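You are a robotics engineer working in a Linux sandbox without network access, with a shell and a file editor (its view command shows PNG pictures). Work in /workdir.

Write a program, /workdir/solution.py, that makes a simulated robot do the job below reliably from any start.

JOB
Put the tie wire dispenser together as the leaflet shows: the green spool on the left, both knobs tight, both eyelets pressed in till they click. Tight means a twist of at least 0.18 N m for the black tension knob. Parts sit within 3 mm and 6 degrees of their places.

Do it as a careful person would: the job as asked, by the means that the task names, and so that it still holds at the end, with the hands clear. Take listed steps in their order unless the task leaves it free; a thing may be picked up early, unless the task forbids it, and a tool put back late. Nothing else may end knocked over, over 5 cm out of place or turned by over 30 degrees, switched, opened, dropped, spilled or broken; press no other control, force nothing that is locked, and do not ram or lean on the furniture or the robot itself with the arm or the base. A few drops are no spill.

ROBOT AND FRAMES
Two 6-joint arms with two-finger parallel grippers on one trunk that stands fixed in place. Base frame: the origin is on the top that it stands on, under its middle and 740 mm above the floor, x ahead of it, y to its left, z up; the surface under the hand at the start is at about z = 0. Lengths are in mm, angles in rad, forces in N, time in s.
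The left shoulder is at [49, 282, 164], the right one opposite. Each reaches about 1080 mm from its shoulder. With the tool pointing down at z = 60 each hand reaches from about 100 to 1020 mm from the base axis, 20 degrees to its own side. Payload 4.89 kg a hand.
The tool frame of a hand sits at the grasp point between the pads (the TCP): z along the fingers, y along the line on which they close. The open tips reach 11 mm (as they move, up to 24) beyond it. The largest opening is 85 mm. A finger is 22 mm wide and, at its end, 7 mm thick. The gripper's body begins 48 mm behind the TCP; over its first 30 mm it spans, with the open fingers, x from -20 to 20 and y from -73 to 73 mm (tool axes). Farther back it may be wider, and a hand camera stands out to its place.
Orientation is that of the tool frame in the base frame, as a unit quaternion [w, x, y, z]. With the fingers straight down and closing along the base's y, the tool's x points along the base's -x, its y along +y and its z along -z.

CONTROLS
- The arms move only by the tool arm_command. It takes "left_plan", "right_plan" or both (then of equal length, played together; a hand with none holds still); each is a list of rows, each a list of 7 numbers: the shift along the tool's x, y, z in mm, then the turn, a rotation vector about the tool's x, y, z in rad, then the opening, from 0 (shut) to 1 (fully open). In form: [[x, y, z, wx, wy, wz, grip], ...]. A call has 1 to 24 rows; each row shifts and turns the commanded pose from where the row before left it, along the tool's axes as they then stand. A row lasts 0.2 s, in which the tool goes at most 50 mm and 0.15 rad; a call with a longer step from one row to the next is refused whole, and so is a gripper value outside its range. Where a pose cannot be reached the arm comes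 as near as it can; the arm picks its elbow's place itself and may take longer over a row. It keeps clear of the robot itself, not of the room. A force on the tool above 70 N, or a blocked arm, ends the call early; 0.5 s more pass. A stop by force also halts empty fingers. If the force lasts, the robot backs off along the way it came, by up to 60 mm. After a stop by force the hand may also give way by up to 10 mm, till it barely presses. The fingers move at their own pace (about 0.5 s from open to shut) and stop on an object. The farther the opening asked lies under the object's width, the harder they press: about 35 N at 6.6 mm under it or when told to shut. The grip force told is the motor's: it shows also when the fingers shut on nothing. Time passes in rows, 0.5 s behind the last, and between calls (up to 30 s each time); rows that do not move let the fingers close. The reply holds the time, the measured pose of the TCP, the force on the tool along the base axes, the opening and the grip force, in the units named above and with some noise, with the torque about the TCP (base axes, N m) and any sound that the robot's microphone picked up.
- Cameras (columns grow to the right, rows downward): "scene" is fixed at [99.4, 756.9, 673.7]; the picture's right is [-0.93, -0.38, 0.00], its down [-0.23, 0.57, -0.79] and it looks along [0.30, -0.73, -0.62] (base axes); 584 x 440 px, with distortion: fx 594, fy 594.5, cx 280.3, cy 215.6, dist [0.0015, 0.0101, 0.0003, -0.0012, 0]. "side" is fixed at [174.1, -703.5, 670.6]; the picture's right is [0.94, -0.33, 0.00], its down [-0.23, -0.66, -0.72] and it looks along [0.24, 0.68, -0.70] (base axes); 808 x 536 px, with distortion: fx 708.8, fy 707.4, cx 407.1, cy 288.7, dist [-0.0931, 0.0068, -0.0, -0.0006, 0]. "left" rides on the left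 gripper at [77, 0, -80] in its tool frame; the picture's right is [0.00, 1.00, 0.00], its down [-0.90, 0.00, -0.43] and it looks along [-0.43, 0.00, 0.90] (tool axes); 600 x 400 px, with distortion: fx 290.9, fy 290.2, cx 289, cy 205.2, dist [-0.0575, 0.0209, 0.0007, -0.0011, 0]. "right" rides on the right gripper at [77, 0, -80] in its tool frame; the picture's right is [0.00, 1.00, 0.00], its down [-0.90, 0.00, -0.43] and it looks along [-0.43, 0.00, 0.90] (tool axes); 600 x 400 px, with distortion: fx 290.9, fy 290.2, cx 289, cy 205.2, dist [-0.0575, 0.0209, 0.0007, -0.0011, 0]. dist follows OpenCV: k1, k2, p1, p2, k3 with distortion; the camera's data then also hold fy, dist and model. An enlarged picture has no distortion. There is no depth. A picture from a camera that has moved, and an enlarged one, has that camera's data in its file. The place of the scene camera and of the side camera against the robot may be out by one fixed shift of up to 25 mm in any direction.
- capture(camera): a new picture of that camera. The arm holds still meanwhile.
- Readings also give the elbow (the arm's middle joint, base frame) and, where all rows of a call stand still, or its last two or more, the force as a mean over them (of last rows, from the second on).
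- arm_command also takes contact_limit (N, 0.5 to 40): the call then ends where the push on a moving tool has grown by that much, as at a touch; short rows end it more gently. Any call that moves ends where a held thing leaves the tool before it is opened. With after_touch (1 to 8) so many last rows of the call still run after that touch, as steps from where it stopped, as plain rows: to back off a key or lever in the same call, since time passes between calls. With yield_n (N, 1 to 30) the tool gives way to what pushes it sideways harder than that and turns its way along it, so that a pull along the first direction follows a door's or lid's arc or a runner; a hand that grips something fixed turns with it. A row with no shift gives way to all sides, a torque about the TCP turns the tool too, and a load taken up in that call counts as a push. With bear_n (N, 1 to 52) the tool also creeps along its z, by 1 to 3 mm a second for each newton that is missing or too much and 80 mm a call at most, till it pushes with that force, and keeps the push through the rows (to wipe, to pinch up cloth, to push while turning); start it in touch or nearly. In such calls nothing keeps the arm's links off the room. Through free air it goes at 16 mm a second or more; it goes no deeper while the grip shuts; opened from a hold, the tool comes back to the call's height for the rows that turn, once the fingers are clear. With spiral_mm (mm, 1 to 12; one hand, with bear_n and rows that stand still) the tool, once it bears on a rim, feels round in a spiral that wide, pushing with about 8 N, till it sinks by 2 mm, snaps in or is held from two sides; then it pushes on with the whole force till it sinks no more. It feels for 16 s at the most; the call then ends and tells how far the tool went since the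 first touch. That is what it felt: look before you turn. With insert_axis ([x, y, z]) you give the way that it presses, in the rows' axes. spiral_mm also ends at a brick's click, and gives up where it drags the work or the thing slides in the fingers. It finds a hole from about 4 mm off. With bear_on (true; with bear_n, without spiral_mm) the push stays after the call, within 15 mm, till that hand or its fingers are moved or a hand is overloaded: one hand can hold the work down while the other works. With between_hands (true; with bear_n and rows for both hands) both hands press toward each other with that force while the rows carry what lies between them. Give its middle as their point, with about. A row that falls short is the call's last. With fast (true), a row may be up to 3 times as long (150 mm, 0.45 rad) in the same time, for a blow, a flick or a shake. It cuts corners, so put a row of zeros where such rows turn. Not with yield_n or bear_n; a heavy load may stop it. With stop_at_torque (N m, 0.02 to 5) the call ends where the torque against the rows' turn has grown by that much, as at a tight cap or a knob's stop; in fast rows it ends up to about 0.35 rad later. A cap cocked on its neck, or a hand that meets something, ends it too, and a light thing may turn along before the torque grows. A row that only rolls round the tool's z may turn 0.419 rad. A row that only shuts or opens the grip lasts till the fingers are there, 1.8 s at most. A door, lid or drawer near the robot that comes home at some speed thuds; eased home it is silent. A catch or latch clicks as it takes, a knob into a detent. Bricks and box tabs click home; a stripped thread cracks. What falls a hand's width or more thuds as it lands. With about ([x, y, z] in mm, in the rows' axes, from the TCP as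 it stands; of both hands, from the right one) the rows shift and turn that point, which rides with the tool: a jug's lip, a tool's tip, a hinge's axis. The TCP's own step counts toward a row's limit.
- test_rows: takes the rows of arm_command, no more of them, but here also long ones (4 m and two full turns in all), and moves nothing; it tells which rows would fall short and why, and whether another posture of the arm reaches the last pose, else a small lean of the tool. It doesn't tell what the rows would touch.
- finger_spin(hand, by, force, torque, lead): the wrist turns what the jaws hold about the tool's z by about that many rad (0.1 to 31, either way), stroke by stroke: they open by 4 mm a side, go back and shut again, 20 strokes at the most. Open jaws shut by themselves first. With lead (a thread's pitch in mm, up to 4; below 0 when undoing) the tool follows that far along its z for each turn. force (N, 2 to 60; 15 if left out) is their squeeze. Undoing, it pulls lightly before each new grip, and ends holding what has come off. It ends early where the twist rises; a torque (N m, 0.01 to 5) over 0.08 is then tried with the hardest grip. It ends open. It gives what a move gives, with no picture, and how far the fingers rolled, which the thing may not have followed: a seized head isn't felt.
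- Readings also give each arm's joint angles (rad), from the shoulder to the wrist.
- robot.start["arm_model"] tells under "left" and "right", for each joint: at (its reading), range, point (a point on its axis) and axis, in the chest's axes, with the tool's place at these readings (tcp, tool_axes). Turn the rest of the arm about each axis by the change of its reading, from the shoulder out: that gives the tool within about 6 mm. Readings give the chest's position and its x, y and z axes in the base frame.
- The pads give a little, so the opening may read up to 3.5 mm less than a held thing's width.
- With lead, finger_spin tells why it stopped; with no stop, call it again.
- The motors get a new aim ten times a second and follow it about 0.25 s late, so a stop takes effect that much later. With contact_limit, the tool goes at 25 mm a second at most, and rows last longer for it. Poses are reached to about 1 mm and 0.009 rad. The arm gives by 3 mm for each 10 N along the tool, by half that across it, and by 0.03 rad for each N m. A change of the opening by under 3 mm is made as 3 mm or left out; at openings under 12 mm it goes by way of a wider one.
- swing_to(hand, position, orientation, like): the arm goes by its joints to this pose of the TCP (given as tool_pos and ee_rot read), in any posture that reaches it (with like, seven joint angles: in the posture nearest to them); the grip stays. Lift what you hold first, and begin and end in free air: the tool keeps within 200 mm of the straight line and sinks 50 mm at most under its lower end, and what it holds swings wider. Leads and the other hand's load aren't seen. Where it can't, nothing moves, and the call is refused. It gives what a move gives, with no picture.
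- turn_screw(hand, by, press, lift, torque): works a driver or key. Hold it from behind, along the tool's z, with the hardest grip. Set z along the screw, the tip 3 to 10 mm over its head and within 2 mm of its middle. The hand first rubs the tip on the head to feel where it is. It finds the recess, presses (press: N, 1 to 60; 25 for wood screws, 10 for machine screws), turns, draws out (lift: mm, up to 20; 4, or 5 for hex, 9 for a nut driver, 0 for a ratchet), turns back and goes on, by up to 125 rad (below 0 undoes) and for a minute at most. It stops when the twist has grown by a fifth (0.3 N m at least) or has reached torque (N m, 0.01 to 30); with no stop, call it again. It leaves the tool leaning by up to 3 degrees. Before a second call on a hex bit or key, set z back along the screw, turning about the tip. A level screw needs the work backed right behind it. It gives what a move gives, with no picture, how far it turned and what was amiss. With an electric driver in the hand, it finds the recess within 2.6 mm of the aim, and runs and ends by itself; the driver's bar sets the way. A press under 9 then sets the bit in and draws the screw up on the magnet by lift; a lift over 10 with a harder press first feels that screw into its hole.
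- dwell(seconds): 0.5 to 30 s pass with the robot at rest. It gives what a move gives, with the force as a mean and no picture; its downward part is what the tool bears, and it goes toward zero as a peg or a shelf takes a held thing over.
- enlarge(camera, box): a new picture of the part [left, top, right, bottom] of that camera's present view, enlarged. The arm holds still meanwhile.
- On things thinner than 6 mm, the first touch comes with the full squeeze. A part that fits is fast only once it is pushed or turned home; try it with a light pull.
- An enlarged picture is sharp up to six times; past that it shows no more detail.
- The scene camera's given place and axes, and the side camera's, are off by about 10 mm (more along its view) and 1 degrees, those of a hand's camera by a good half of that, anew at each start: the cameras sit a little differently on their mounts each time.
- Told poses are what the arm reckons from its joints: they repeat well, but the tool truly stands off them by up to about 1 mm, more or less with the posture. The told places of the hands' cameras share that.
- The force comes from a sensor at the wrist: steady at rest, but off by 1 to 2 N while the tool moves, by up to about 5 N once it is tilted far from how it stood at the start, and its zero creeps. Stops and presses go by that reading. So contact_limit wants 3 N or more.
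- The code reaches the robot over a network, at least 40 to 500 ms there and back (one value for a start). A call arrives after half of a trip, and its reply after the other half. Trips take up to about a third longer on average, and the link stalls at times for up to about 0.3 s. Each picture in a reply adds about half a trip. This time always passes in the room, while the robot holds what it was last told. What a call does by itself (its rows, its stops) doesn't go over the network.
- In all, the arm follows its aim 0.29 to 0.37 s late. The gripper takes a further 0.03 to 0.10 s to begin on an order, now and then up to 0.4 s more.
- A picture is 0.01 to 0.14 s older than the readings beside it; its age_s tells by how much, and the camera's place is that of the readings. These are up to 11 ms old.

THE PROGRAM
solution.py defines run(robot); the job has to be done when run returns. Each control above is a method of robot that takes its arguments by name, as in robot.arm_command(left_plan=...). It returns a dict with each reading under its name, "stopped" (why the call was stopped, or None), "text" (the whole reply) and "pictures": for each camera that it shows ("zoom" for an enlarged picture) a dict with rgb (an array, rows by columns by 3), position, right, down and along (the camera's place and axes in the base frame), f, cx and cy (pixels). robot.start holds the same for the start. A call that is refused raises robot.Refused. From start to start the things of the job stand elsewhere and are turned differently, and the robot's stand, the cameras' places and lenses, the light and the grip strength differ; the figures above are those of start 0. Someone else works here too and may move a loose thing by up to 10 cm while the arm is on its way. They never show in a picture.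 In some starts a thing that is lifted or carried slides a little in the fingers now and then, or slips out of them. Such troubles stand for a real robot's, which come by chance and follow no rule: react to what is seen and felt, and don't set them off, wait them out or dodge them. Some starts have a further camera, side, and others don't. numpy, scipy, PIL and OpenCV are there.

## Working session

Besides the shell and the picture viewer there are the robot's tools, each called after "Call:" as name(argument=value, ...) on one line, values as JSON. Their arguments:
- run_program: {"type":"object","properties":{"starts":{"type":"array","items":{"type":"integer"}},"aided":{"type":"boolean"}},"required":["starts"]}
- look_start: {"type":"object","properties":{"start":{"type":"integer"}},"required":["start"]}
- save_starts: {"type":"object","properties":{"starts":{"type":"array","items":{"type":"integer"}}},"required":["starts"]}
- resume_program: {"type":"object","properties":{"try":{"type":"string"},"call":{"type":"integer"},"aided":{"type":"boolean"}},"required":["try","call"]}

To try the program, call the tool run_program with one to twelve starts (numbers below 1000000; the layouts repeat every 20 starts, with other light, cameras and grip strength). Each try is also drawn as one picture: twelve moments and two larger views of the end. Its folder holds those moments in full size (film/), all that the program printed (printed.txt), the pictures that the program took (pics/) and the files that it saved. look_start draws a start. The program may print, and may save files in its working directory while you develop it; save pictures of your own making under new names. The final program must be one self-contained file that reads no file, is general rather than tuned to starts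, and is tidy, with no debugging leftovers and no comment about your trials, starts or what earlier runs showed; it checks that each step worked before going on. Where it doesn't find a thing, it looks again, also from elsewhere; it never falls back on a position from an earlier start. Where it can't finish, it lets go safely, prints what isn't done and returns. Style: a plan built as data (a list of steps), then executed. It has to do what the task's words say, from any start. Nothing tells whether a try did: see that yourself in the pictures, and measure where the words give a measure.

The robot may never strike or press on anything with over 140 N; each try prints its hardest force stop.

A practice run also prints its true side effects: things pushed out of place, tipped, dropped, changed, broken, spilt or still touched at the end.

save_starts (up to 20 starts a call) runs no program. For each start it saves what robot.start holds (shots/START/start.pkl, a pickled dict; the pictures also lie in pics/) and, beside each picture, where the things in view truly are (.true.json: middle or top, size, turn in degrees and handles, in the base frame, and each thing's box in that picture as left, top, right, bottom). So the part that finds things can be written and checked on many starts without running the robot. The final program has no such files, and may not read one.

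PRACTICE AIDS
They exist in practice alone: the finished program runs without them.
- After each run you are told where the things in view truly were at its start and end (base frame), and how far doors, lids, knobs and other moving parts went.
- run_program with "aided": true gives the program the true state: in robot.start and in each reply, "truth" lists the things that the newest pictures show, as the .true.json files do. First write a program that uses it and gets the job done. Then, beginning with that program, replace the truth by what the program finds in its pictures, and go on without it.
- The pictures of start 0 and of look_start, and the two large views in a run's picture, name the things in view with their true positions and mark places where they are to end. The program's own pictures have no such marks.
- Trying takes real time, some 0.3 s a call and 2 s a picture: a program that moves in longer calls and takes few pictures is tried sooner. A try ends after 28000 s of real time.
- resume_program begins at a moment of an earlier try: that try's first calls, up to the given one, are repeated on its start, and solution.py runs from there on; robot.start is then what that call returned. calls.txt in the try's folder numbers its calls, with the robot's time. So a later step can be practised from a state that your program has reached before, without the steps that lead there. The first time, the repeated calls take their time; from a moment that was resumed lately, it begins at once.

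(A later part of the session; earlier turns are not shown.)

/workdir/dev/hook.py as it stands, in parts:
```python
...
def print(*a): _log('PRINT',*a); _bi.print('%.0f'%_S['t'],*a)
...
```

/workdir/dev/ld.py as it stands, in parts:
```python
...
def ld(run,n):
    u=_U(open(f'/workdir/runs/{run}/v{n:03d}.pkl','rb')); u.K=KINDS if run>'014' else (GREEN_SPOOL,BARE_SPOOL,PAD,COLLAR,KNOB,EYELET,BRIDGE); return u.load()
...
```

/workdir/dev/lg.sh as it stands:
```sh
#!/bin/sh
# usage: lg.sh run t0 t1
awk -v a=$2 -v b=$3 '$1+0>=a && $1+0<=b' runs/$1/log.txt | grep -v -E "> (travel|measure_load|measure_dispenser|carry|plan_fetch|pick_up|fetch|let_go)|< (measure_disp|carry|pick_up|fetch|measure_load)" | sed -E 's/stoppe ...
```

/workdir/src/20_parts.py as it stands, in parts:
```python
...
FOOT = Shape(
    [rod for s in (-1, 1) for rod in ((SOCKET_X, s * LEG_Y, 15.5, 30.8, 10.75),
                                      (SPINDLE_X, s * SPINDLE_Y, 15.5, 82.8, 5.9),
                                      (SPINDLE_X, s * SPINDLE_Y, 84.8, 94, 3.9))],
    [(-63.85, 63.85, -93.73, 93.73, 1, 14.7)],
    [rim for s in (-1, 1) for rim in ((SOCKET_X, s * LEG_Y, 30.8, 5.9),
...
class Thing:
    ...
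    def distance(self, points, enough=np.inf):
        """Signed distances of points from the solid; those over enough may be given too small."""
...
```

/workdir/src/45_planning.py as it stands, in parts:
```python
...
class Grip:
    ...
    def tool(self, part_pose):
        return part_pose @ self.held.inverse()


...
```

Call:
run_program(starts=[3,5,6,7,9,10,11,12,14,15], aided=true)

```text
start 3: the program ran to its end; ended at 742 s after 455 calls; force stops 0; side effects: none; picture: runs/017_start3/film.png
truly, at the start (base frame, mm): wire guide bridge middle [304.0, -325.0, 43.0], turned 3.0 degrees; cork brake pad middle [122.0, 246.0, 5.0], turned 140.0 degrees; green wire spool middle [376.0, 421.0, 39.0], turned 89.0 degrees; blue thrust collar middle [314.0, 450.0, 20.0], turned 60.0 degrees; cork brake pad middle [191.0, 170.0, 19.0], turned 31.0 degrees; bare wire spool middle [426.0, 232.0, 39.0], turned -96.0 degrees; blue thrust collar middle [185.0, 262.0, 20.0], turned -53.0 degrees; black tension knob middle [195.0, -111.0, 22.0], turned 28.0 degrees; white guide eyelet middle [243.0, -89.0, 23.0], turned 53.0 degrees; black tension knob middle [156.0, -221.0, 15.0], turned -155.0 degrees; white guide eyelet middle [274.0, -220.0, 23.0], turned 10.0 degrees; tie wire leaflet middle [591.0, 5.0, 133.0], turned -87.0 degrees; red dispenser foot middle [325.0, 80.0, 62.0], turned -90.0 degrees; tie wire work board middle [315.0, 80.0, 14.0], turned -90.0 degrees; orange work t-shirt middle [304.0, 658.0, 40.0], its own corners (two of the hem, then the upper outer ends) [[307.0, 776.0, 7.0], [315.0, 640.0, 1.0], [197.0, 757.0, 5.0], [370.0, 737.0, 1.0]], the middle of its top edge [284.0, 529.0, 10.0], 13% lying open
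truly, at the end (base frame, mm): wire guide bridge middle [283.0, 80.0, 59.0], turned 90.0 degrees; cork brake pad middle [351.0, 31.0, 34.0], turned 135.0 degrees; green wire spool middle [353.0, 128.0, 64.0], turned 35.0 degrees; blue thrust collar middle [353.0, 128.0, 95.0], turned 1.0 degrees; cork brake pad middle [353.0, 128.0, 34.0], turned 29.0 degrees; bare wire spool middle [352.0, 31.0, 64.0], turned -121.0 degrees; blue thrust collar middle [352.0, 31.0, 95.0], turned -33.0 degrees; black tension knob middle [352.0, 32.0, 109.0], turned 170.0 degrees; white guide eyelet middle [283.0, 128.0, 90.0], turned 65.0 degrees; black tension knob middle [352.0, 128.0, 109.0], turned -109.0 degrees; white guide eyelet middle [283.0, 32.0, 90.0], turned 39.0 degrees; orange work t-shirt middle [304.0, 658.0, 40.0], its own corners (two of the hem, then the upper outer ends) [[307.0, 776.0, 7.0], [315.0, 640.0, 1.0], [197.0, 757.0, 5.0], [370.0, 737.0, 1.0]], the middle of its top edge [284.0, 529.0, 10.0], 13% lying open
742 The dispenser is put together.

start 5: the program ran to its end; ended at 952 s after 814 calls; force stops 0; side effects: none; picture: runs/017_start5/film.png
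truly, at the start (base frame, mm): wire guide bridge middle [396.0, -366.0, 23.0], turned 146.0 degrees; cork brake pad middle [349.0, 408.0, 19.0], turned 177.0 degrees; green wire spool middle [506.0, 369.0, 39.0], turned 161.0 degrees; blue thrust collar middle [305.0, 222.0, 20.0], turned 115.0 degrees; cork brake pad middle [250.0, 412.0, 19.0], turned 77.0 degrees; bare wire spool middle [418.0, 230.0, 39.0], turned -87.0 degrees; blue thrust collar middle [219.0, 276.0, 20.0], turned 179.0 degrees; black tension knob middle [224.0, -268.0, 22.0], turned 159.0 degrees; white guide eyelet middle [385.0, -191.0, 23.0], turned 39.0 degrees; black tension knob middle [280.0, -300.0, 22.0], turned -90.0 degrees; white guide eyelet middle [375.0, -290.0, 24.0], turned -90.0 degrees; tie wire leaflet middle [640.0, -33.0, 133.0], turned -92.0 degrees; red dispenser foot middle [375.0, 30.0, 62.0], turned -90.0 degrees; tie wire work board middle [365.0, 30.0, 14.0], turned -90.0 degrees
truly, at the end (base frame, mm): wire guide bridge middle [332.0, 30.0, 59.0], turned -90.0 degrees; cork brake pad middle [401.0, 78.0, 34.0], turned 123.0 degrees; green wire spool middle [402.0, 78.0, 64.0], turned 119.0 degrees; blue thrust collar middle [401.0, -18.0, 95.0], turned 97.0 degrees; cork brake pad middle [401.0, -18.0, 34.0], turned 48.0 degrees; bare wire spool middle [401.0, -18.0, 64.0], turned -117.0 degrees; blue thrust collar middle [402.0, 78.0, 95.0], turned -170.0 degrees; black tension knob middle [401.0, -18.0, 109.0], turned 14.0 degrees; white guide eyelet middle [385.0, -191.0, 23.0], turned 39.0 degrees; black tension knob middle [402.0, 78.0, 109.0], turned 68.0 degrees; white guide eyelet middle [375.0, -290.0, 24.0], turned -90.0 degrees; orange work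 t-shirt middle [354.0, 608.0, 40.0], its own corners (two of the hem, then the upper outer ends) [[357.0, 726.0, 7.0], [365.0, 590.0, 1.0], [247.0, 707.0, 5.0], [420.0, 687.0, 1.0]], the middle of its top edge [334.0, 479.0, 10.0], 13% lying open
600 guide bridge: the guide bridge is no longer in the left hand
644 guide bridge: no guide bridge is to be seen
691 guide bridge: no guide bridge is to be seen
749 guide bridge: the guide bridge isn't where it was seen
795 guide bridge: no guide bridge is to be seen
842 guide bridge: no guide bridge is to be seen
889 guide bridge: no guide bridge is to be seen
938 guide bridge: no guide bridge is to be seen
952 Not done: guide bridge, left eyelet set in, left eyelet clicked home, right eyelet set in, right eyelet clicked home

start 6: the program ran to its end; ended at 446 s after 319 calls; force stops 0; side effects: none; picture: runs/017_start6/film.png
truly, at the start (base frame, mm): wire guide bridge middle [391.0, -324.0, 43.0], turned -72.0 degrees; cork brake pad middle [155.0, 354.0, 14.0], turned -55.0 degrees; green wire spool middle [404.0, 421.0, 39.0], turned 113.0 degrees; blue thrust collar middle [219.0, 209.0, 20.0], turned -99.0 degrees; cork brake pad middle [288.0, 261.0, 19.0], turned 24.0 degrees; bare wire spool middle [451.0, 217.0, 39.0], turned -104.0 degrees; blue thrust collar middle [258.0, 410.0, 20.0], turned -88.0 degrees; black tension knob middle [192.0, -221.0, 22.0], turned -34.0 degrees; white guide eyelet middle [308.0, -150.0, 23.0], turned -74.0 degrees; black tension knob middle [155.0, -305.0, 14.0], turned -123.0 degrees; white guide eyelet middle [300.0, -241.0, 23.0], turned 111.0 degrees; tie wire leaflet middle [590.0, -47.0, 133.0], turned -87.0 degrees; red dispenser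 foot middle [325.0, 30.0, 62.0], turned -90.0 degrees; tie wire work board middle [315.0, 30.0, 14.0], turned -90.0 degrees; orange work t-shirt middle [304.0, 608.0, 40.0], its own corners (two of the hem, then the upper outer ends) [[307.0, 726.0, 7.0], [315.0, 590.0, 1.0], [197.0, 707.0, 5.0], [370.0, 687.0, 1.0]], the middle of its top edge [284.0, 479.0, 10.0], 13% lying open
truly, at the end (base frame, mm): wire guide bridge middle [391.0, -324.0, 43.0], turned -72.0 degrees; cork brake pad middle [326.0, 230.0, 19.0], turned -89.0 degrees; green wire spool middle [404.0, 421.0, 39.0], turned 113.0 degrees; blue thrust collar middle [219.0, 209.0, 20.0], turned -99.0 degrees; cork brake pad middle [352.0, 78.0, 35.0], turned -3.0 degrees; bare wire spool middle [451.0, 217.0, 39.0], turned -104.0 degrees; blue thrust collar middle [258.0, 410.0, 20.0], turned -88.0 degrees; black tension knob middle [192.0, -221.0, 22.0], turned -34.0 degrees; white guide eyelet middle [308.0, -150.0, 23.0], turned -74.0 degrees; black tension knob middle [155.0, -305.0, 14.0], turned -123.0 degrees; white guide eyelet middle [300.0, -241.0, 23.0], turned 111.0 degrees; orange work t-shirt middle [304.0, 608.0, 40.0], its own corners (two of the hem, then the upper outer ends) [[307.0, 726.0, 7.0], [315.0, 590.0, 1.0], [197.0, 707.0, 5.0], [370.0, 687.0, 1.0]], the middle of its top edge [284.0, 479.0, 10.0], 13% lying open
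182 right brake pad: the dispenser can't be made out
217 right brake pad: the dispenser can't be made out
252 right brake pad: the dispenser can't be made out
287 right brake pad: the dispenser can't be made out
322 right brake pad: the dispenser can't be made out
357 right brake pad: the dispenser can't be made out
392 right brake pad: the dispenser can't be made out
428 right brake pad: the dispenser can't be made out
446 Not done: right brake pad, green spool on the left, bare spool on the right, left thrust collar, right thrust collar, left knob started, left knob tight, right knob started, right knob tight, guide bridge, left eyelet set in, left eyelet clicked home, right eyelet set in, right eyelet clicked home

start 7: the program ran to its end; ended at 962 s after 639 calls; force stops 0; side effects: none; picture: runs/017_start7/film.png
truly, at the start (base frame, mm): wire guide bridge middle [291.0, -416.0, 16.0], turned -33.0 degrees; cork brake pad middle [271.0, 103.0, 19.0], turned 2.0 degrees; green wire spool middle [430.0, 388.0, 39.0], turned -15.0 degrees; blue thrust collar middle [183.0, 353.0, 6.0], turned -26.0 degrees; cork brake pad middle [317.0, 254.0, 19.0], turned -136.0 degrees; bare wire spool middle [425.0, 248.0, 39.0], turned 47.0 degrees; blue thrust collar middle [218.0, 293.0, 20.0], turned 161.0 degrees; black tension knob middle [250.0, -170.0, 22.0], turned 144.0 degrees; white guide eyelet middle [346.0, -186.0, 23.0], turned 39.0 degrees; black tension knob middle [224.0, -260.0, 22.0], turned 135.0 degrees; white guide eyelet middle [375.0, -290.0, 24.0], turned -90.0 degrees; tie wire leaflet middle [651.0, 6.0, 133.0], turned -89.0 degrees; red dispenser foot middle [375.0, 30.0, 62.0], turned -90.0 degrees; tie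 wire work board middle [365.0, 30.0, 14.0], turned -90.0 degrees
truly, at the end (base frame, mm): wire guide bridge middle [332.0, 30.0, 59.0], turned -90.0 degrees; cork brake pad middle [401.0, -18.0, 34.0], turned -27.0 degrees; green wire spool middle [402.0, 78.0, 64.0], turned -62.0 degrees; blue thrust collar middle [401.0, 78.0, 95.0], turned 159.0 degrees; cork brake pad middle [402.0, 77.0, 34.0], turned -156.0 degrees; bare wire spool middle [402.0, -18.0, 64.0], turned 6.0 degrees; blue thrust collar middle [402.0, -18.0, 95.0], turned 135.0 degrees; black tension knob middle [401.0, -18.0, 109.0], turned -68.0 degrees; white guide eyelet middle [332.0, -18.0, 90.0], turned 150.0 degrees; black tension knob middle [401.0, 78.0, 109.0], turned -56.0 degrees; white guide eyelet middle [332.0, 78.0, 90.0], turned -80.0 degrees; orange work t-shirt middle [354.0, 608.0, 40.0], its own corners (two of the hem, then the upper outer ends) [[357.0, 726.0, 7.0], [365.0, 590.0, 1.0], [247.0, 707.0, 5.0], [420.0, 687.0, 1.0]], the middle of its top edge [334.0, 479.0, 10.0], 13% lying open
299 left knob started: the fingers missed the tension knob
310 left knob started: the tension knob isn't where it was seen
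650 guide bridge: the guide bridge has been moved
681 guide bridge: there is no room to grip the guide bridge
798 left eyelet set in: there is no room to put the guide eyelet down so held
910 right eyelet set in: the guide eyelet is no longer in the right hand
962 The dispenser is put together.

start 9: the program ran to its end; ended at 292 s after 212 calls; force stops 0; side effects: none; picture: runs/017_start9/film.png
truly, at the start (base frame, mm): wire guide bridge middle [465.0, -310.0, 30.0], turned -135.0 degrees; cork brake pad middle [199.0, 351.0, 12.0], turned 114.0 degrees; green wire spool middle [566.0, 396.0, 28.0], turned 93.0 degrees; blue thrust collar middle [287.0, 414.0, 20.0], turned -139.0 degrees; cork brake pad middle [186.0, 212.0, 5.0], turned 22.0 degrees; bare wire spool middle [431.0, 190.0, 39.0], turned 88.0 degrees; blue thrust collar middle [309.0, 294.0, 20.0], turned 113.0 degrees; black tension knob middle [191.0, -201.0, 8.0], turned 159.0 degrees; white guide eyelet middle [337.0, -185.0, 23.0], turned -178.0 degrees; black tension knob middle [248.0, -235.0, 22.0], turned 165.0 degrees; white guide eyelet middle [329.0, -361.0, 23.0], turned -92.0 degrees; tie wire leaflet middle [634.0, 12.0, 133.0], turned -91.0 degrees
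truly, at the end (base frame, mm): wire guide bridge middle [465.0, -310.0, 30.0], turned -135.0 degrees; cork brake pad middle [153.0, 316.0, 5.0], turned 116.0 degrees; green wire spool middle [566.0, 396.0, 28.0], turned 93.0 degrees; blue thrust collar middle [287.0, 414.0, 20.0], turned -139.0 degrees; cork brake pad middle [416.0, 335.0, 19.0], turned 55.0 degrees; bare wire spool middle [431.0, 190.0, 39.0], turned 88.0 degrees; blue thrust collar middle [309.0, 294.0, 20.0], turned 113.0 degrees; white guide eyelet middle [337.0, -185.0, 23.0], turned -178.0 degrees; black tension knob middle [248.0, -235.0, 22.0], turned 165.0 degrees; white guide eyelet middle [329.0, -361.0, 23.0], turned -92.0 degrees; orange work t-shirt middle [354.0, 608.0, 40.0], its own corners (two of the hem, then the upper outer ends) [[357.0, 726.0, 7.0], [365.0, 590.0, 1.0], [247.0, 707.0, 5.0], [420.0, 687.0, 1.0]], the middle of its top edge [334.0, 479.0, 10.0], 13% lying open
97 left brake pad: the fingers missed the brake pad
111 left brake pad: the brake pad isn't where it was seen
138 left brake pad: the dispenser can't be made out
170 left brake pad: the dispenser can't be made out
204 left brake pad: the dispenser can't be made out
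236 left brake pad: the fingers missed the brake pad
261 left brake pad: the fingers missed the brake pad
284 left brake pad: the fingers missed the brake pad
292 Not done: left brake pad, right brake pad, green spool on the left, bare spool on the right, left thrust collar, right thrust collar, left knob started, left knob tight, right knob started, right knob tight, guide bridge, left eyelet set in, left eyelet clicked home, right eyelet set in, right eyelet clicked home

start 10: the program ran to its end; ended at 826 s after 485 calls; force stops 0; side effects: none; picture: runs/017_start10/film.png
truly, at the start (base frame, mm): wire guide bridge middle [446.0, -184.0, 43.0], turned -53.0 degrees; cork brake pad middle [197.0, 325.0, 12.0], turned -153.0 degrees; green wire spool middle [472.0, 398.0, 39.0], turned -73.0 degrees; blue thrust collar middle [293.0, 430.0, 20.0], turned 87.0 degrees; cork brake pad middle [288.0, 338.0, 19.0], turned 117.0 degrees; bare wire spool middle [495.0, 209.0, 39.0], turned -114.0 degrees; blue thrust collar middle [248.0, 263.0, 20.0], turned -64.0 degrees; black tension knob middle [262.0, -179.0, 22.0], turned -54.0 degrees; white guide eyelet middle [354.0, -162.0, 23.0], turned -77.0 degrees; black tension knob middle [196.0, -317.0, 8.0], turned 168.0 degrees; white guide eyelet middle [397.0, -328.0, 23.0], turned 93.0 degrees; tie wire leaflet middle [645.0, 30.0, 133.0], turned -90.0 degrees; red dispenser foot middle [375.0, 30.0, 62.0], turned -90.0 degrees; tie wire work board middle [365.0, 30.0, 14.0], turned -90.0 degrees
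truly, at the end (base frame, mm): wire guide bridge middle [333.0, 30.0, 59.0], turned 90.0 degrees; cork brake pad middle [402.0, -18.0, 34.0], turned 156.0 degrees; green wire spool middle [403.0, 78.0, 64.0], turned -111.0 degrees; blue thrust collar middle [402.0, -19.0, 95.0], turned 108.0 degrees; cork brake pad middle [402.0, 77.0, 34.0], turned 71.0 degrees; bare wire spool middle [403.0, -19.0, 64.0], turned -143.0 degrees; blue thrust collar middle [403.0, 77.0, 95.0], turned -89.0 degrees; black tension knob middle [402.0, 77.0, 109.0], turned 103.0 degrees; white guide eyelet middle [333.0, 78.0, 90.0], turned -63.0 degrees; black tension knob middle [402.0, -19.0, 109.0], turned 83.0 degrees; white guide eyelet middle [333.0, -18.0, 90.0], turned 129.0 degrees; orange work t-shirt middle [354.0, 608.0, 40.0], its own corners (two of the hem, then the upper outer ends) [[357.0, 726.0, 7.0], [365.0, 590.0, 1.0], [247.0, 707.0, 5.0], [420.0, 687.0, 1.0]], the middle of its top edge [334.0, 479.0, 10.0], 13% lying open
251 green spool on the left: the green spool doesn't seem to sit right
826 The dispenser is put together.

start 11: the program ran to its end; ended at 319 s after 261 calls; force stops 0; side effects: none; picture: runs/017_start11/film.png
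truly, at the start (base frame, mm): wire guide bridge middle [453.0, -336.0, 30.0], turned -155.0 degrees; cork brake pad middle [178.0, 376.0, 5.0], turned 175.0 degrees; green wire spool middle [443.0, 437.0, 39.0], turned -100.0 degrees; blue thrust collar middle [199.0, 120.0, 12.0], turned 100.0 degrees; cork brake pad middle [262.0, 26.0, 19.0], turned -61.0 degrees; bare wire spool middle [450.0, 240.0, 39.0], turned -90.0 degrees; blue thrust collar middle [170.0, 307.0, 6.0], turned -111.0 degrees; black tension knob middle [246.0, -182.0, 22.0], turned 123.0 degrees; white guide eyelet middle [376.0, -179.0, 23.0], turned -96.0 degrees; black tension knob middle [202.0, -312.0, 11.0], turned -106.0 degrees; white guide eyelet middle [407.0, -230.0, 23.0], turned -123.0 degrees; tie wire leaflet middle [647.0, 40.0, 133.0], turned -88.0 degrees; red dispenser foot middle [375.0, 30.0, 62.0], turned -90.0 degrees; tie wire work board middle [365.0, 30.0, 14.0], turned -90.0 degrees
truly, at the end (base frame, mm): wire guide bridge middle [453.0, -336.0, 30.0], turned -155.0 degrees; cork brake pad middle [178.0, 376.0, 5.0], turned 175.0 degrees; green wire spool middle [443.0, 437.0, 39.0], turned -100.0 degrees; blue thrust collar middle [199.0, 120.0, 12.0], turned 100.0 degrees; cork brake pad middle [316.0, 230.0, 19.0], turned 1.0 degrees; bare wire spool middle [450.0, 240.0, 39.0], turned -90.0 degrees; blue thrust collar middle [170.0, 307.0, 6.0], turned -111.0 degrees; black tension knob middle [246.0, -182.0, 22.0], turned 123.0 degrees; white guide eyelet middle [376.0, -179.0, 23.0], turned -96.0 degrees; black tension knob middle [202.0, -312.0, 11.0], turned -106.0 degrees; white guide eyelet middle [407.0, -230.0, 23.0], turned -123.0 degrees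; orange work t-shirt middle [354.0, 608.0, 40.0], its own corners (two of the hem, then the upper outer ends) [[357.0, 726.0, 7.0], [365.0, 590.0, 1.0], [247.0, 707.0, 5.0], [420.0, 687.0, 1.0]], the middle of its top edge [334.0, 479.0, 10.0], 13% lying open
90 left brake pad: the dispenser can't be made out
120 left brake pad: the dispenser can't be made out
151 left brake pad: the dispenser can't be made out
182 left brake pad: the dispenser can't be made out
212 left brake pad: the dispenser can't be made out
243 left brake pad: the dispenser can't be made out
274 left brake pad: the dispenser can't be made out
305 left brake pad: the dispenser can't be made out
319 Not done: left brake pad, right brake pad, green spool on the left, bare spool on the right, left thrust collar, right thrust collar, left knob started, left knob tight, right knob started, right knob tight, guide bridge, left eyelet set in, left eyelet clicked home, right eyelet set in, right eyelet clicked home

start 12: the program ran to its end; ended at 687 s after 467 calls; force stops 0; side effects: none; picture: runs/017_start12/film.png
truly, at the start (base frame, mm): wire guide bridge middle [478.0, -240.0, 27.0], turned -150.0 degrees; cork brake pad middle [278.0, 462.0, 19.0], turned -96.0 degrees; green wire spool middle [424.0, 433.0, 39.0], turned -15.0 degrees; blue thrust collar middle [187.0, 293.0, 6.0], turned 107.0 degrees; cork brake pad middle [337.0, 220.0, 19.0], turned -16.0 degrees; bare wire spool middle [438.0, 312.0, 39.0], turned -166.0 degrees; blue thrust collar middle [232.0, 394.0, 20.0], turned 161.0 degrees; black tension knob middle [242.0, -140.0, 22.0], turned -18.0 degrees; white guide eyelet middle [398.0, -148.0, 23.0], turned 73.0 degrees; black tension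 knob middle [184.0, -196.0, 8.0], turned 176.0 degrees; white guide eyelet middle [306.0, -164.0, 23.0], turned 137.0 degrees; tie wire leaflet middle [643.0, 144.0, 133.0], turned -88.0 degrees; red dispenser foot middle [375.0, 80.0, 62.0], turned -90.0 degrees; tie wire work board middle [365.0, 80.0, 14.0], turned -90.0 degrees; orange work t-shirt middle [354.0, 658.0, 40.0], its own corners (two of the hem, then the upper outer ends) [[356.0, 776.0, 7.0], [365.0, 640.0, 1.0], [247.0, 757.0, 5.0], [420.0, 737.0, 1.0]], the middle of its top edge [334.0, 530.0, 10.0], 13% lying open
truly, at the end (base frame, mm): wire guide bridge middle [333.0, 79.0, 59.0], turned 90.0 degrees; cork brake pad middle [402.0, 128.0, 34.0], turned -156.0 degrees; green wire spool middle [402.0, 128.0, 64.0], turned -76.0 degrees; blue thrust collar middle [402.0, 128.0, 95.0], turned 102.0 degrees; cork brake pad middle [402.0, 31.0, 34.0], turned 14.0 degrees; bare wire spool middle [402.0, 32.0, 64.0], turned 157.0 degrees; blue thrust collar middle [401.0, 31.0, 95.0], turned 119.0 degrees; black tension knob middle [402.0, 32.0, 109.0], turned 116.0 degrees; white guide eyelet middle [333.0, 31.0, 90.0], turned 81.0 degrees; black tension knob middle [402.0, 128.0, 109.0], turned -9.0 degrees; white guide eyelet middle [333.0, 127.0, 90.0], turned 153.0 degrees; orange work t-shirt middle [354.0, 658.0, 40.0], its own corners (two of the hem, then the upper outer ends) [[356.0, 776.0, 7.0], [365.0, 640.0, 1.0], [247.0, 757.0, 5.0], [420.0, 737.0, 1.0]], the middle of its top edge [334.0, 530.0, 10.0], 13% lying open
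521 guide bridge: the guide bridge isn't where it was seen
686 The dispenser is put together.

start 14: the program ran to its end; ended at 801 s after 534 calls; force stops 0; side effects: none; picture: runs/017_start14/film.png
truly, at the start (base frame, mm): wire guide bridge middle [323.0, -403.0, 19.0], turned -62.0 degrees; cork brake pad middle [254.0, 114.0, 19.0], turned -67.0 degrees; green wire spool middle [532.0, 408.0, 34.0], turned 90.0 degrees; blue thrust collar middle [200.0, 336.0, 6.0], turned 61.0 degrees; cork brake pad middle [328.0, 427.0, 19.0], turned -173.0 degrees; bare wire spool middle [496.0, 188.0, 39.0], turned 106.0 degrees; blue thrust collar middle [307.0, 172.0, 20.0], turned -128.0 degrees; black tension knob middle [203.0, -166.0, 11.0], turned 132.0 degrees; white guide eyelet middle [334.0, -246.0, 23.0], turned 163.0 degrees; black tension knob middle [254.0, -302.0, 22.0], turned -113.0 degrees; white guide eyelet middle [326.0, -292.0, 23.0], turned -88.0 degrees; tie wire leaflet middle [645.0, 30.0, 133.0], turned -90.0 degrees; red dispenser foot middle [375.0, 30.0, 62.0], turned -90.0 degrees; tie wire work board middle [365.0, 30.0, 14.0], turned -90.0 degrees
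truly, at the end (base frame, mm): wire guide bridge middle [333.0, 30.0, 59.0], turned -90.0 degrees; cork brake pad middle [402.0, 77.0, 34.0], turned -64.0 degrees; green wire spool middle [402.0, 77.0, 64.0], turned 48.0 degrees; blue thrust collar middle [401.0, -18.0, 95.0], turned -150.0 degrees; cork brake pad middle [401.0, -19.0, 34.0], turned 73.0 degrees; bare wire spool middle [402.0, -19.0, 64.0], turned 74.0 degrees; blue thrust collar middle [403.0, 77.0, 95.0], turned -127.0 degrees; black tension knob middle [402.0, 77.0, 109.0], turned -56.0 degrees; white guide eyelet middle [333.0, -18.0, 90.0], turned -179.0 degrees; black tension knob middle [402.0, -19.0, 109.0], turned 3.0 degrees; white guide eyelet middle [333.0, 78.0, 90.0], turned -52.0 degrees; orange work t-shirt middle [354.0, 608.0, 40.0], its own corners (two of the hem, then the upper outer ends) [[357.0, 726.0, 7.0], [365.0, 590.0, 1.0], [247.0, 707.0, 5.0], [420.0, 687.0, 1.0]], the middle of its top edge [334.0, 479.0, 10.0], 13% lying open
203 left thrust collar: there is no room to grip the thrust collar
250 right thrust collar: there is no room to grip the thrust collar
701 left eyelet set in: there is no room to put the guide eyelet down so held
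801 The dispenser is put together.

start 15: the program ran to its end; ended at 337 s after 279 calls; force stops 0; side effects: none; picture: runs/017_start15/film.png
truly, at the start (base frame, mm): wire guide bridge middle [488.0, -323.0, 30.0], turned -131.0 degrees; cork brake pad middle [191.0, 185.0, 5.0], turned -144.0 degrees; green wire spool middle [403.0, 341.0, 39.0], turned -76.0 degrees; blue thrust collar middle [190.0, 379.0, 6.0], turned -160.0 degrees; cork brake pad middle [176.0, 255.0, 5.0], turned 25.0 degrees; bare wire spool middle [461.0, 177.0, 39.0], turned 151.0 degrees; blue thrust collar middle [331.0, 186.0, 20.0], turned -112.0 degrees; black tension knob middle [171.0, -162.0, 8.0], turned -170.0 degrees; white guide eyelet middle [319.0, -173.0, 23.0], turned -171.0 degrees; black tension knob middle [254.0, -215.0, 22.0], turned 43.0 degrees; white guide eyelet middle [398.0, -225.0, 23.0], turned 156.0 degrees; tie wire leaflet middle [639.0, 30.0, 133.0], turned -88.0 degrees
truly, at the end (base frame, mm): wire guide bridge middle [488.0, -323.0, 30.0], turned -131.0 degrees; cork brake pad middle [317.0, 270.0, 19.0], turned -106.0 degrees; green wire spool middle [403.0, 341.0, 39.0], turned -76.0 degrees; blue thrust collar middle [190.0, 379.0, 6.0], turned -160.0 degrees; cork brake pad middle [176.0, 255.0, 5.0], turned 25.0 degrees; bare wire spool middle [461.0, 177.0, 39.0], turned 151.0 degrees; blue thrust collar middle [331.0, 186.0, 20.0], turned -112.0 degrees; black tension knob middle [171.0, -162.0, 8.0], turned -170.0 degrees; white guide eyelet middle [319.0, -173.0, 23.0], turned -171.0 degrees; black tension knob middle [254.0, -215.0, 22.0], turned 43.0 degrees; white guide eyelet middle [398.0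, -225.0, 23.0], turned 156.0 degrees; orange work t-shirt middle [354.0, 608.0, 40.0], its own corners (two of the hem, then the upper outer ends) [[356.0, 726.0, 7.0], [365.0, 590.0, 1.0], [247.0, 707.0, 5.0], [420.0, 687.0, 1.0]], the middle of its top edge [334.0, 480.0, 10.0], 13% lying open
99 left brake pad: the dispenser can't be made out
130 left brake pad: the dispenser can't be made out
162 left brake pad: the dispenser can't be made out
193 left brake pad: the dispenser can't be made out
225 left brake pad: the dispenser can't be made out
257 left brake pad: the dispenser can't be made out
290 left brake pad: the dispenser can't be made out
322 left brake pad: the dispenser can't be made out
337 Not done: left brake pad, right brake pad, green spool on the left, bare spool on the right, left thrust collar, right thrust collar, left knob started, left knob tight, right knob started, right knob tight, guide bridge, left eyelet set in, left eyelet clicked home, right eyelet set in, right eyelet clicked home
```

```bash
cd /workdir; sh dev/lg.sh 017_start11 55 92 190; sh dev/lg.sh 017_start15 80 99 190 | grep -E "#|pick"; sh dev/lg.sh 017_start6 165 182 190 | grep -E "#|pick";  sh dev/lg.sh 017_start9 115 138 190 | grep -E "#|pick"
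```

```text
 69.8 c59 R 9 [369.7 -559.3 400. ] F [0.1 0.5 0. ] w 85.3 g 0.1 j6 -0.83 
 73.4 c61 L 13 [283. -6.7 130.2] F [-0.7 0.8 -0.1] w 85.3 g 0.0 j6 -0.18 
 73.4 #015 recognise <brake pad [264.4 23.3 19.5]> -> <brake pad [260.7 24.9 19.5]> m 0.99 err [-1.3 -1.1 0.5] tilt 0/0 0.3s
 76.7 c64 L 8 [223.3 48. 126.4] F [1. 0.3 0. ] Tz -0.050 w 85.3 g 0.0 j6 0.34 
 76.7 #016 recognise <brake pad [260.7 24.9 19.5]> -> <brake pad [260.6 25.1 18.6]> m 0.97 0.92 err [-1.4 -0.9 -0.4] tilt 0/0 0.7s
 76.7 < inspect <brake pad [260.7 25.1 18.4]>
 76.7 < plan_fetch <pick left <top tau 0 held [0. 0. 19.2] z[0. 0. -1.]> open 60 <goal [401.8 77. 34.3]> cost 0.2>
 76.7 > grasp left <brake pad [260.7 25.1 18.4]> <top tau 0 held [0. 0. 19.2] z[0. 0. -1.]> 60 <brake pad [260.7 25.1 18.4]>
 79.7 c67 L 4 [261.8 25.7 97.6] F [-0.3 0.9 0.2] w 60.5 g 0.0 j6 0.21 
 79.7 #017 refit <brake pad [260.7 25.1 18.4]> -> <brake pad [260.4 25.1 18.4]> m 0.96 err [-1.6 -0.9 -0.6] tilt 0/0 0.0s
 81.1 c69 L 2 [261.6 25.6 61. ] F [-0.4 0.6 0.3] w 60.5 g 0.2 j6 0.21 
 83.0 c70 L 6 {'CL': 6.0} [261.7 25.5 37.9] F [0.4 1.1 0.5] w 60.5 g 0.1 j6 0.21 
 84.1 c71 L 1 [261.6 25.6 37.8] F [0.3 1.1 0.4] w 42.1 g 21.8 j6 0.21 
 86.0 c72 L 6 {'CL': 6.5} [261.5 25.5 63.5] F [0. 0.3 -0.5] w 42.1 g 21.8 j6 0.21 
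 86.0 > put_in left <seat brake pad +48>
 86.0 > hover left <goal [401.8 77. 34.3]>
 89.6 c74 L 11 [429.3 60.4 149. ] F [0.1 0.9 0.3] w 42.1 g 21.5 j6 -0.09 
 89.6 < hover <placing [401.8 77. 34.3] drop 15>
 89.6 #018 fit_held <brake pad [428.2 59.9 129.5] z[-0.001 0.004 1. ]> -> <brake pad [427.8 59.3 129.5] z[-0.005 0.007 1. ]> m 0.92 err [-1.2 -0.7 -0.5] tilt 1/0 0.1s
 89.6 #019 refit <thing [373.8 29.2 14. ]> -> <thing [373.5 28.4 14. ]> m 0.00 0.1s
 89.6 ! Mishap the dispenser can't be made out
 89.6 ! Mishap the dispenser can't be made out
 89.6 ! Mishap the dispenser can't be made out
 89.6 PRINT left brake pad: the dispenser can't be made out
 89.6 > recover
 92.0 c77 L 5 [428.7 60.2 200.6] F [-0.2 0.6 -0.4] w 42.1 g 21.6 j6 -0.09 
 82.0 #025 recognise <brake pad [191.5 185.5 4.8]> -> <brake pad [191. 184.4 3.9]> m 0.93 err [-0. -0.6 -1.1] tilt 0/0 0.2s
 85.1 #026 recognise <brake pad [191. 184.4 3.9]> -> <brake pad [191.1 184.4 4. ]> m 0.93 0.92 err [0.1 -0.6 -1. ] tilt 0/0 0.6s
 85.1 < plan_fetch <pick left <top tau 0 held [0. 0. 19.2] z[0. 0. -1.]> open 60 <goal [402.3 77.4 34.3]> cost 0.9>
 88.4 #027 refit <brake pad [190.9 184.5 4.4]> -> <brake pad [190.9 184.6 4.4]> m 0.92 err [-0.1 -0.4 -0.6] tilt 0/0 0.0s
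 99.0 #028 fit_held <brake pad [429.4 61. 129.5] z[0.002 -0.001 1. ]> -> <brake pad [428.9 61.4 129. ] z[0.006 -0.003 1. ]> m 0.87 err [-0.1 -0.6 -1. ] tilt 0/0 0.1s
 99.0 #029 refit <thing [374.7 29. 13.4]> -> <thing [374.9 29.2 13.4]> m 0.00 0.1s
 167.5 #032 recognise <brake pad [329.5 230.6 19.6]> -> <brake pad [329.1 231. 18.9]> m 0.96 0.93 err [0.1 1. -0.1] tilt 0/0 0.5s
 167.5 < plan_fetch <pick left <top tau 0 held [0. 0. 19.2] z[0. 0. -1.]> open 60 <goal [351.8 -17.9 34.8]> cost 0.2>
 170.7 #033 refit <brake pad [329.3 230.9 18.4]> -> <brake pad [328.5 231.2 18.4]> m 0.94 err [-0.5 1.2 -0.6] tilt 0/0 0.0s
 181.6 #034 fit_held <brake pad [374.1 -39.1 130.5] z[-0.001 -0.002 1. ]> -> <brake pad [374.6 -38. 130.1] z[-0.005 0.003 1. ]> m 0.91 err [-0.4 1. 0.1] tilt 0/1 0.1s
 181.6 #035 refit <thing [324.8 31. 14.6]> -> <thing [324.9 30.7 14.6]> m 0.00 0.1s
 118.1 #019 recognise <brake pad [187.9 213.9 5.2]> -> <brake pad [187.1 212.3 3.8]> m 0.94 err [1.1 0.3 -1.2] tilt 0/0 0.2s
 121.8 #020 recognise <brake pad [187.1 212.3 3.8]> -> <brake pad [187. 212.4 3.6]> m 0.94 0.93 err [1. 0.4 -1.4] tilt 0/0 0.5s
 121.8 < plan_fetch <pick left <top tau 15 held [-6.5 0. 20.2] z[0.259 0. -0.966]> open 60 <goal [402.5 78.1 34.1]> cost 1.6>
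 126.9 #021 refit <brake pad [186.5 212.1 4.4]> -> <brake pad [186.9 212.5 4.4]> m 0.96 err [0.9 0.5 -0.6] tilt 0/0 0.0s
 137.9 #022 fit_held <brake pad [429.1 60.3 128.6] z[0.004 -0.002 1. ]> -> <brake pad [427.6 60. 128.2] z[-0.001 0.002 1. ]> m 0.96 err [0.6 1. -0.8] tilt 0/1 0.1s
 137.9 #023 refit <thing [376. 30.4 13.7]> -> <thing [376.1 30.8 13.7]> m 0.05 0.1s
```

```bash
cd /workdir && python - <<'EOF'
exec(open('/workdir/dev/ld.py').read())
name,a,k,r,T=ld('017_start11',19); print([s.shape is FOOT for s in a[1].screens], FOOT.distance(FOOT.points).max())
EOF
sh dev/lg.sh 017_start5 565 612 200
```

```text
[False, False, True, False, False, False] 0.9999999999999929
 566.2 c350 R 2 [385.9 -342. 65.8] F [1. -0.7 0.4] w 26.0 g 0.1 j6 0.20 
 567.8 c351 R 5 {'CL': 6.0} [387.5 -336.9 44.3] F [0.4 -0.6 0.5] w 26.0 g 0.0 j6 0.22 
 568.9 c352 R 1 [387.5 -337.2 44.3] F [0.3 -1.4 1. ] w 8.1 g 38.2 j6 0.21 
 570.8 c353 R 6 {'CL': 6.5} [387.9 -336.7 69.1] F [1.1 -0.5 -1.4] w 8.1 g 38.3 j6 0.21 
 570.8 > pass_bridge right
 573.6 c355 R 9 [275.2 -164.4 264.5] F [2. -3.1 1.6] Tz 0.180 w 8.1 g 37.8 j6 -0.34 
 573.6 #072 fit_held <guide bridge [300.2 -150.6 250.2] z[-0.003 0.71 0.704]> -> <guide bridge [300.3 -151.5 250.5] z[-0.003 0.71 0.704]> m 0.57 err [0.4 2.7 -4.1] tilt 45/45 1.5s
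 573.6 > grasp left <guide bridge [300.5 -151.7 250.5] z[-0. 0.71 0.705]> <top tau 0 held [-25. 0. 20.] z[0. 0. -1.]> 40
 581.1 c358 L 24 [354.8 -74.3 307.9] F [-2.6 -1.2 -1.6] Tz 0.320 w 40.4 g 0.0 j6 -2.30 
 582.2 c359 L 2 [325.9 -94.6 306.6] F [-2.3 -1.3 -2.2] Tz 0.290 w 40.4 g 0.1 j6 -2.37 
 582.2 #073 refit <guide bridge [300.5 -151.7 250.5] z[-0. 0.71 0.705]> -> <guide bridge [298.3 -154.8 252.9] z[-0. 0.71 0.705]> m 0.76 err [-1.7 -0.6 -1.8] tilt 45/45 0.1s
 583.5 c361 L 2 [323.7 -125.8 282.7] F [-2.6 -1.8 -1.5] Tz 0.330 w 40.4 g 0.1 j6 -2.34 
 585.2 c362 L 5 {'CL': 6.0} [323.6 -141.1 267.1] F [-2.3 -1.2 -1.8] Tz 0.300 w 40.4 g 0.2 j6 -2.31 
 586.3 c363 L 1 [323.6 -141.1 267.4] F [-2.7 -1.6 -1. ] Tz 0.380 w 22.0 g 38.0 j6 -2.31 
 587.4 c364 R 1 [275.2 -164.3 264.7] F [1.9 -2.9 3. ] Tz 0.160 w 20.4 g 0.0 j6 -0.35 
 589.0 c365 R 5 [275. -221. 320.6] F [1.6 -2.7 2.5] Tz 0.140 w 20.4 g 0.1 j6 -0.71 
 590.7 c366 L 5 [323.8 -84.4 323.2] F [-2.8 -2.2 -3.5] Tz 0.330 w 22.0 g 37.9 j6 -2.42 
 593.6 c368 R 10 [370.7 -560.3 399.8] F [0.2 0.2 0.1] w 85.2 g 0.1 j6 -0.83 
 593.6 < pass_bridge left
 593.6 > put_in left <seat guide bridge +0>
 593.6 > hover left <goal [332.8 29.2 83.8]>
 597.8 c370 L 15 [243.7 53.8 165.3] F [-0.6 -0.5 -1.4] w 22.0 g 37.7 j6 -0.80 
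 597.8 < hover <placing [332.8 29.2 83.8] drop 0>
 597.8 #074 fit_held <guide bridge [243. 29.1 145. ] z[0.001 -0.001 1. ]> -> <guide bridge [242.8 28.8 145. ] z[0.001 -0.011 1. ]> m 0.83 err [-0.2 0. -1. ] tilt 1/1 0.2s
 597.8 #075 refit <thing [373.6 29.7 13.7]> -> <thing [373.3 29.5 13.7]> m 0.63 0.2s
 600.4 c373 L 5 [332.8 55.1 165.3] F [-0.3 -0.1 -0.1] w 0.0 g 26.3 j6 -0.95 STOP5 the held thing left the tool; 
 600.4 ! Mishap the guide bridge is no longer in the left hand
 600.4 ! Mishap the guide bridge is no longer in the left hand
 600.4 PRINT guide bridge: the guide bridge is no longer in the left hand
 600.4 > recover
 601.3 c374 L 1 [332.7 55.2 165.3] F [-0.8 -0.2 -0.1] w 0.0 g 26.4 j6 -0.95 
 602.8 c375 L 4 [332.4 55.4 200.5] F [-0.5 -0.5 -0.1] w 0.0 g 26.7 j6 -0.95 
 603.6 c376 R 1 [370.7 -560.1 399.9] F [0.2 0.3 -0.2] w 85.2 g 0.0 j6 -0.83 
 603.6 > place <seat guide bridge +0>
 603.6 > search [guide bridge]
 603.6 > overlook 0
 607.4 c378 L 14 [369.9 318.7 423.8] F [-1.1 0. 0.3] w 84.8 g 0.0 j6 -0.09 
 610.1 c380 R 9 [369.5 -261.2 424.5] F [-0.1 -0.6 0.9] w 85.2 g 0.1 j6 0.06 
 610.1 #076 recognise <guide bridge [511.7 -173.3 65. ] z[0.009 0.139 0.99 ]> -> None 0.9s
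 610.1 #077 recognise <guide bridge [380.5 -495.8 65. ] z[-0.139 0.004 0.99 ]> -> None 0.6s
 610.1 #078 recognise <guide bridge [498.2 247.5 65. ] z[0.004 0.139 0.99 ]> -> None 0.9s
 610.1 #079 recognise <guide bridge [126.8 303.8 65. ] z[-0.002 0.14 0.99 ]> -> None 0.7s
 610.1 > overlook 1
```

```bash
cd /workdir && sh dev/lg.sh 017_start9 70 112 200; sh dev/lg.sh 017_start9 220 262 200 | grep -E "#|pick|touch|Mishap| w [0-9]\.| w [123][0-9]"
```

```text
 73.4 c58 R 9 [370. -560.8 399.7] F [-0.4 0.4 0.4] w 85.1 g 0.1 j6 -0.83 
 76.6 c60 L 10 [235.1 352.1 127.2] F [1.3 0.2 0. ] w 85.1 g 0.1 j6 -0.22 
 76.6 #014 recognise <brake pad [201.4 352.3 11.2]> -> <brake pad [200.1 351.7 11.5] z[-0.386 0.005 0.922]> m 0.96 err [1.1 0.7 -0.5] tilt 23/23 0.2s
 83.1 c63 L 23 [220.6 313.4 124.3] F [0.9 0.1 0.2] w 85.1 g 0.0 j6 2.23 
 83.1 #015 recognise <brake pad [200.1 351.7 11.5]> -> <brake pad [200. 351.7 11.3] z[-0.386 0.002 0.923]> m 0.96 0.93 err [1. 0.7 -0.7] tilt 23/23 0.6s
 83.1 < inspect <brake pad [200.3 351.2 12.1] z[-0.386 0.002 0.923]>
 83.1 < plan_fetch <pick left <top tau 60 held [-4. 0. 17.7] z[0.866 0. -0.5 ]> open 60 <goal [402.5 78.1 34.1]> cost 2.8>
 83.1 > grasp left <brake pad [200.3 351.2 12.1] z[-0.386 0.002 0.923]> <top tau 60 held [-4. 0. 17.7] z[0.866 0. -0.5 ]> 60 <brake pad [200.3 351.2 12.1] z[-0.386 0.002 0.923]>
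 89.7 c66 L 19 [243.7 349.4 81.8] F [2.1 -0.1 -0.3] w 60.4 g 0.1 j6 -0.16 
 89.7 #016 refit <brake pad [200.3 351.2 12.1] z[-0.386 0.002 0.923]> -> <brake pad [200. 351.6 12.1] z[-0.386 0.002 0.923]> m 0.92 err [1. 0.6 0.1] tilt 23/23 0.0s
 91.2 c68 L 2 [221. 350.2 51.8] F [1.3 -0.1 0.9] w 60.4 g 0.1 j6 -0.17 
 93.2 c69 L 6 {'CL': 6.0} [207.6 350.7 34. ] F [1.5 0. 0.4] w 60.4 g 0.0 j6 -0.18 
 94.5 c70 L 1 [207.6 350.7 34. ] F [1.4 -0.1 0.1] w 32.3 g 0.0 j6 -0.18 
 95.7 c71 L 1 [207.6 350.7 33.9] F [1.5 0. 0.1] w 60.4 g 0.0 j6 -0.18 
 97.3 c72 L 4 [244.2 349.9 81.7] F [0.9 -0.6 -0.7] Tz -0.090 w 60.4 g 0.1 j6 -0.16 
 97.3 ! Mishap the fingers missed the brake pad
 97.3 ! Mishap the fingers missed the brake pad
 97.3 ! Mishap the fingers missed the brake pad
 97.3 ! Mishap the fingers missed the brake pad
 97.3 PRINT left brake pad: the fingers missed the brake pad
 97.3 > recover
 98.6 c73 L 1 [244.2 349.9 81.5] F [1.1 -0.9 -0.4] Tz -0.120 w 70.3 g 0.1 j6 -0.16 
 101.4 c74 L 10 [243.9 350.4 204.6] F [1. 0.3 0.2] w 70.3 g 0.1 j6 -0.16 
 102.4 c75 R 1 [370.1 -560.7 399.7] F [-0.5 0.2 0.4] w 85.1 g 0.1 j6 -0.83 
 102.4 > place <seat brake pad +48>
 102.4 > inspect left <brake pad [200.3 351.2 12.1] z[-0.386 0.002 0.923]>
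 104.1 c77 L 3 [235.3 350.2 128.3] F [0.8 0.3 1. ] w 85.1 g 0.2 j6 -0.22 
 104.1 #017 recognise <brake pad [200.3 351.2 12.1]> -> None 0.2s
 110.6 c80 L 23 [221.7 312.8 124.5] F [0.7 -1. -0.1] w 85.1 g 0.0 j6 2.23 
 110.6 #018 recognise <brake pad [200.3 351.2 12.1]> -> None 0.5s
 110.6 ! Mishap the brake pad isn't where it was seen
 110.6 ! Mishap the brake pad isn't where it was seen
 110.6 ! Mishap the brake pad isn't where it was seen
 110.6 PRINT left brake pad: the brake pad isn't where it was seen
 110.6 > recover
 222.7 #038 recognise <brake pad [415.8 330.7 18.3]> -> <brake pad [416. 330.5 18. ]> m 0.96 0.96 err [1. 0.5 -1. ] tilt 0/0 0.6s
 222.7 < plan_fetch <pick left <top tau 0 held [0. 0. 19.2] z[0. 0. -1.]> open 60 <goal [402.5 78.1 34.1]> cost 0.2>
 227.5 #039 refit <brake pad [416. 330.4 18.4]> -> <brake pad [415.7 330.8 18.4]> m 0.96 err [0.7 0.8 -0.6] tilt 0/0 0.0s
 232.4 c171 L 1 [413.7 330. 46.3] F [-1. -0.2 8.7] w 32.3 g 0.6 j6 0.02 
 235.5 ! Mishap the fingers missed the brake pad
 235.5 ! Mishap the fingers missed the brake pad
 235.5 ! Mishap the fingers missed the brake pad
 235.5 ! Mishap the fingers missed the brake pad
 241.9 #040 recognise <brake pad [416. 330.4 18.4]> -> <brake pad [415.8 333.8 18.3]> m 0.96 err [0.8 0.8 -0.7] tilt 0/0 0.2s
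 246.4 #041 recognise <brake pad [415.8 333.8 18.3]> -> <brake pad [415.6 333.7 18.2]> m 0.96 0.95 err [0.6 0.7 -0.8] tilt 0/0 0.5s
 246.4 < plan_fetch <pick left <top tau 0 held [0. 0. 19.2] z[0. 0. -1.]> open 60 <goal [402.5 78.1 34.1]> cost 0.2>
 251.8 #042 refit <brake pad [415.6 333.6 18.4]> -> <brake pad [415.5 334. 18.4]> m 0.96 err [0.5 1. -0.6] tilt 0/0 0.0s
 257.3 c188 L 1 [414.4 333.3 46.3] F [0.4 -0.3 11.7] Tz 0.060 w 32.3 g 1.6 j6 -0.36 
 260.9 ! Mishap the fingers missed the brake pad
 260.9 ! Mishap the fingers missed the brake pad
 260.9 ! Mishap the fingers missed the brake pad
 260.9 ! Mishap the fingers missed the brake pad
```

```bash
cd /workdir && sh dev/lg.sh 017_start9 221 236 200; sh dev/lg.sh 017_start9 121 137 200 | grep -E "^ [0-9.]+ c"; python - <<'EOF'
exec(open('/workdir/dev/ld.py').read())
for n in (14,16,21,22,39,42):
    name,a,k,r,T=ld('017_start9',n); v=a[1][-1] if isinstance(a[1],list) else a[1]; print(n,name,v.tool.p,v.tool.z)
EOF
```

```text
 222.7 c164 L 14 [413.4 314. 138.3] F [-0.2 -0.4 0.2] w 84.7 g 0.0 j6 1.48 
 222.7 #038 recognise <brake pad [415.8 330.7 18.3]> -> <brake pad [416. 330.5 18. ]> m 0.96 0.96 err [1. 0.5 -1. ] tilt 0/0 0.6s
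 222.7 < inspect <brake pad [416. 330.4 18.4]>
 222.7 < plan_fetch <pick left <top tau 0 held [0. 0. 19.2] z[0. 0. -1.]> open 60 <goal [402.5 78.1 34.1]> cost 0.2>
 222.7 > grasp left <brake pad [416. 330.4 18.4]> <top tau 0 held [0. 0. 19.2] z[0. 0. -1.]> 60 <brake pad [416. 330.4 18.4]>
 227.5 c167 L 13 [414.1 329.4 102.5] F [0.2 -1.3 0.6] w 60.0 g 0.0 j6 0.01 
 227.5 #039 refit <brake pad [416. 330.4 18.4]> -> <brake pad [415.7 330.8 18.4]> m 0.96 err [0.7 0.8 -0.6] tilt 0/0 0.0s
 229.0 c169 L 2 [413.1 329.8 65.6] F [0.4 0. -0.3] w 60.0 g 0.1 j6 0.01 
 231.0 c170 L 6 {'CL': 6.0} [413.2 329.8 43.1] F [0.7 -0.9 -0.1] w 60.0 g 0.1 j6 0.01 
 232.4 c171 L 1 [413.7 330. 46.3] F [-1. -0.2 8.7] w 32.3 g 0.6 j6 0.02 
 234.1 c172 L 1 [413.6 329.9 46.5] F [0.2 0.2 -0.7] w 59.7 g 0.1 j6 0.02 
 235.5 c173 L 3 [413.8 329.7 102.8] F [-0.1 0.1 -0.6] w 59.7 g 0.1 j6 0.02 
 235.5 ! Mishap the fingers missed the brake pad
 235.5 ! Mishap the fingers missed the brake pad
 235.5 ! Mishap the fingers missed the brake pad
 235.5 ! Mishap the fingers missed the brake pad
 235.5 PRINT left brake pad: the fingers missed the brake pad
 235.5 > recover
 121.8 c89 L 10 [149. 188.5 116.4] F [0. -0.5 -0.7] w 85.1 g 0.0 j6 1.41 
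 126.9 c92 L 10 [199. 204.6 88.1] F [0.7 -0.7 -0.1] w 60.4 g 0.0 j6 0.04 
 128.4 c94 L 2 [191. 209.1 52.8] F [0.4 0. 0. ] w 60.4 g 0.0 j6 0.04 
 130.4 c95 L 6 {'CL': 6.0} [184.9 211.1 29.7] F [0.2 -0.2 -0.2] w 60.4 g 0.0 j6 0.04 
 132.3 c96 L 1 [185. 211.1 29.6] F [0.3 -0.2 -0.3] w 40.3 g 26.5 j6 0.04 
 134.3 c97 L 6 {'CL': 6.5} [184.7 211.3 54.9] F [0.9 -0.7 0.3] w 40.3 g 26.4 j6 0.04 
14 recognise [235.67 352.59 122.08] [-0.43  0.   -0.9 ]
16 refit [243.27 349.76  76.79] [-0.61  0.   -0.79]
21 refit [200.66 204.65  83.  ] [-0.24  0.09 -0.97]
22 fit_held [428.11  59.57 149.37] [-0.22  0.15 -0.96]
39 refit [416.63 330.3   97.37] [-0. -0. -1.]
42 refit [416.65 332.5   97.72] [-0. -0. -1.]
```

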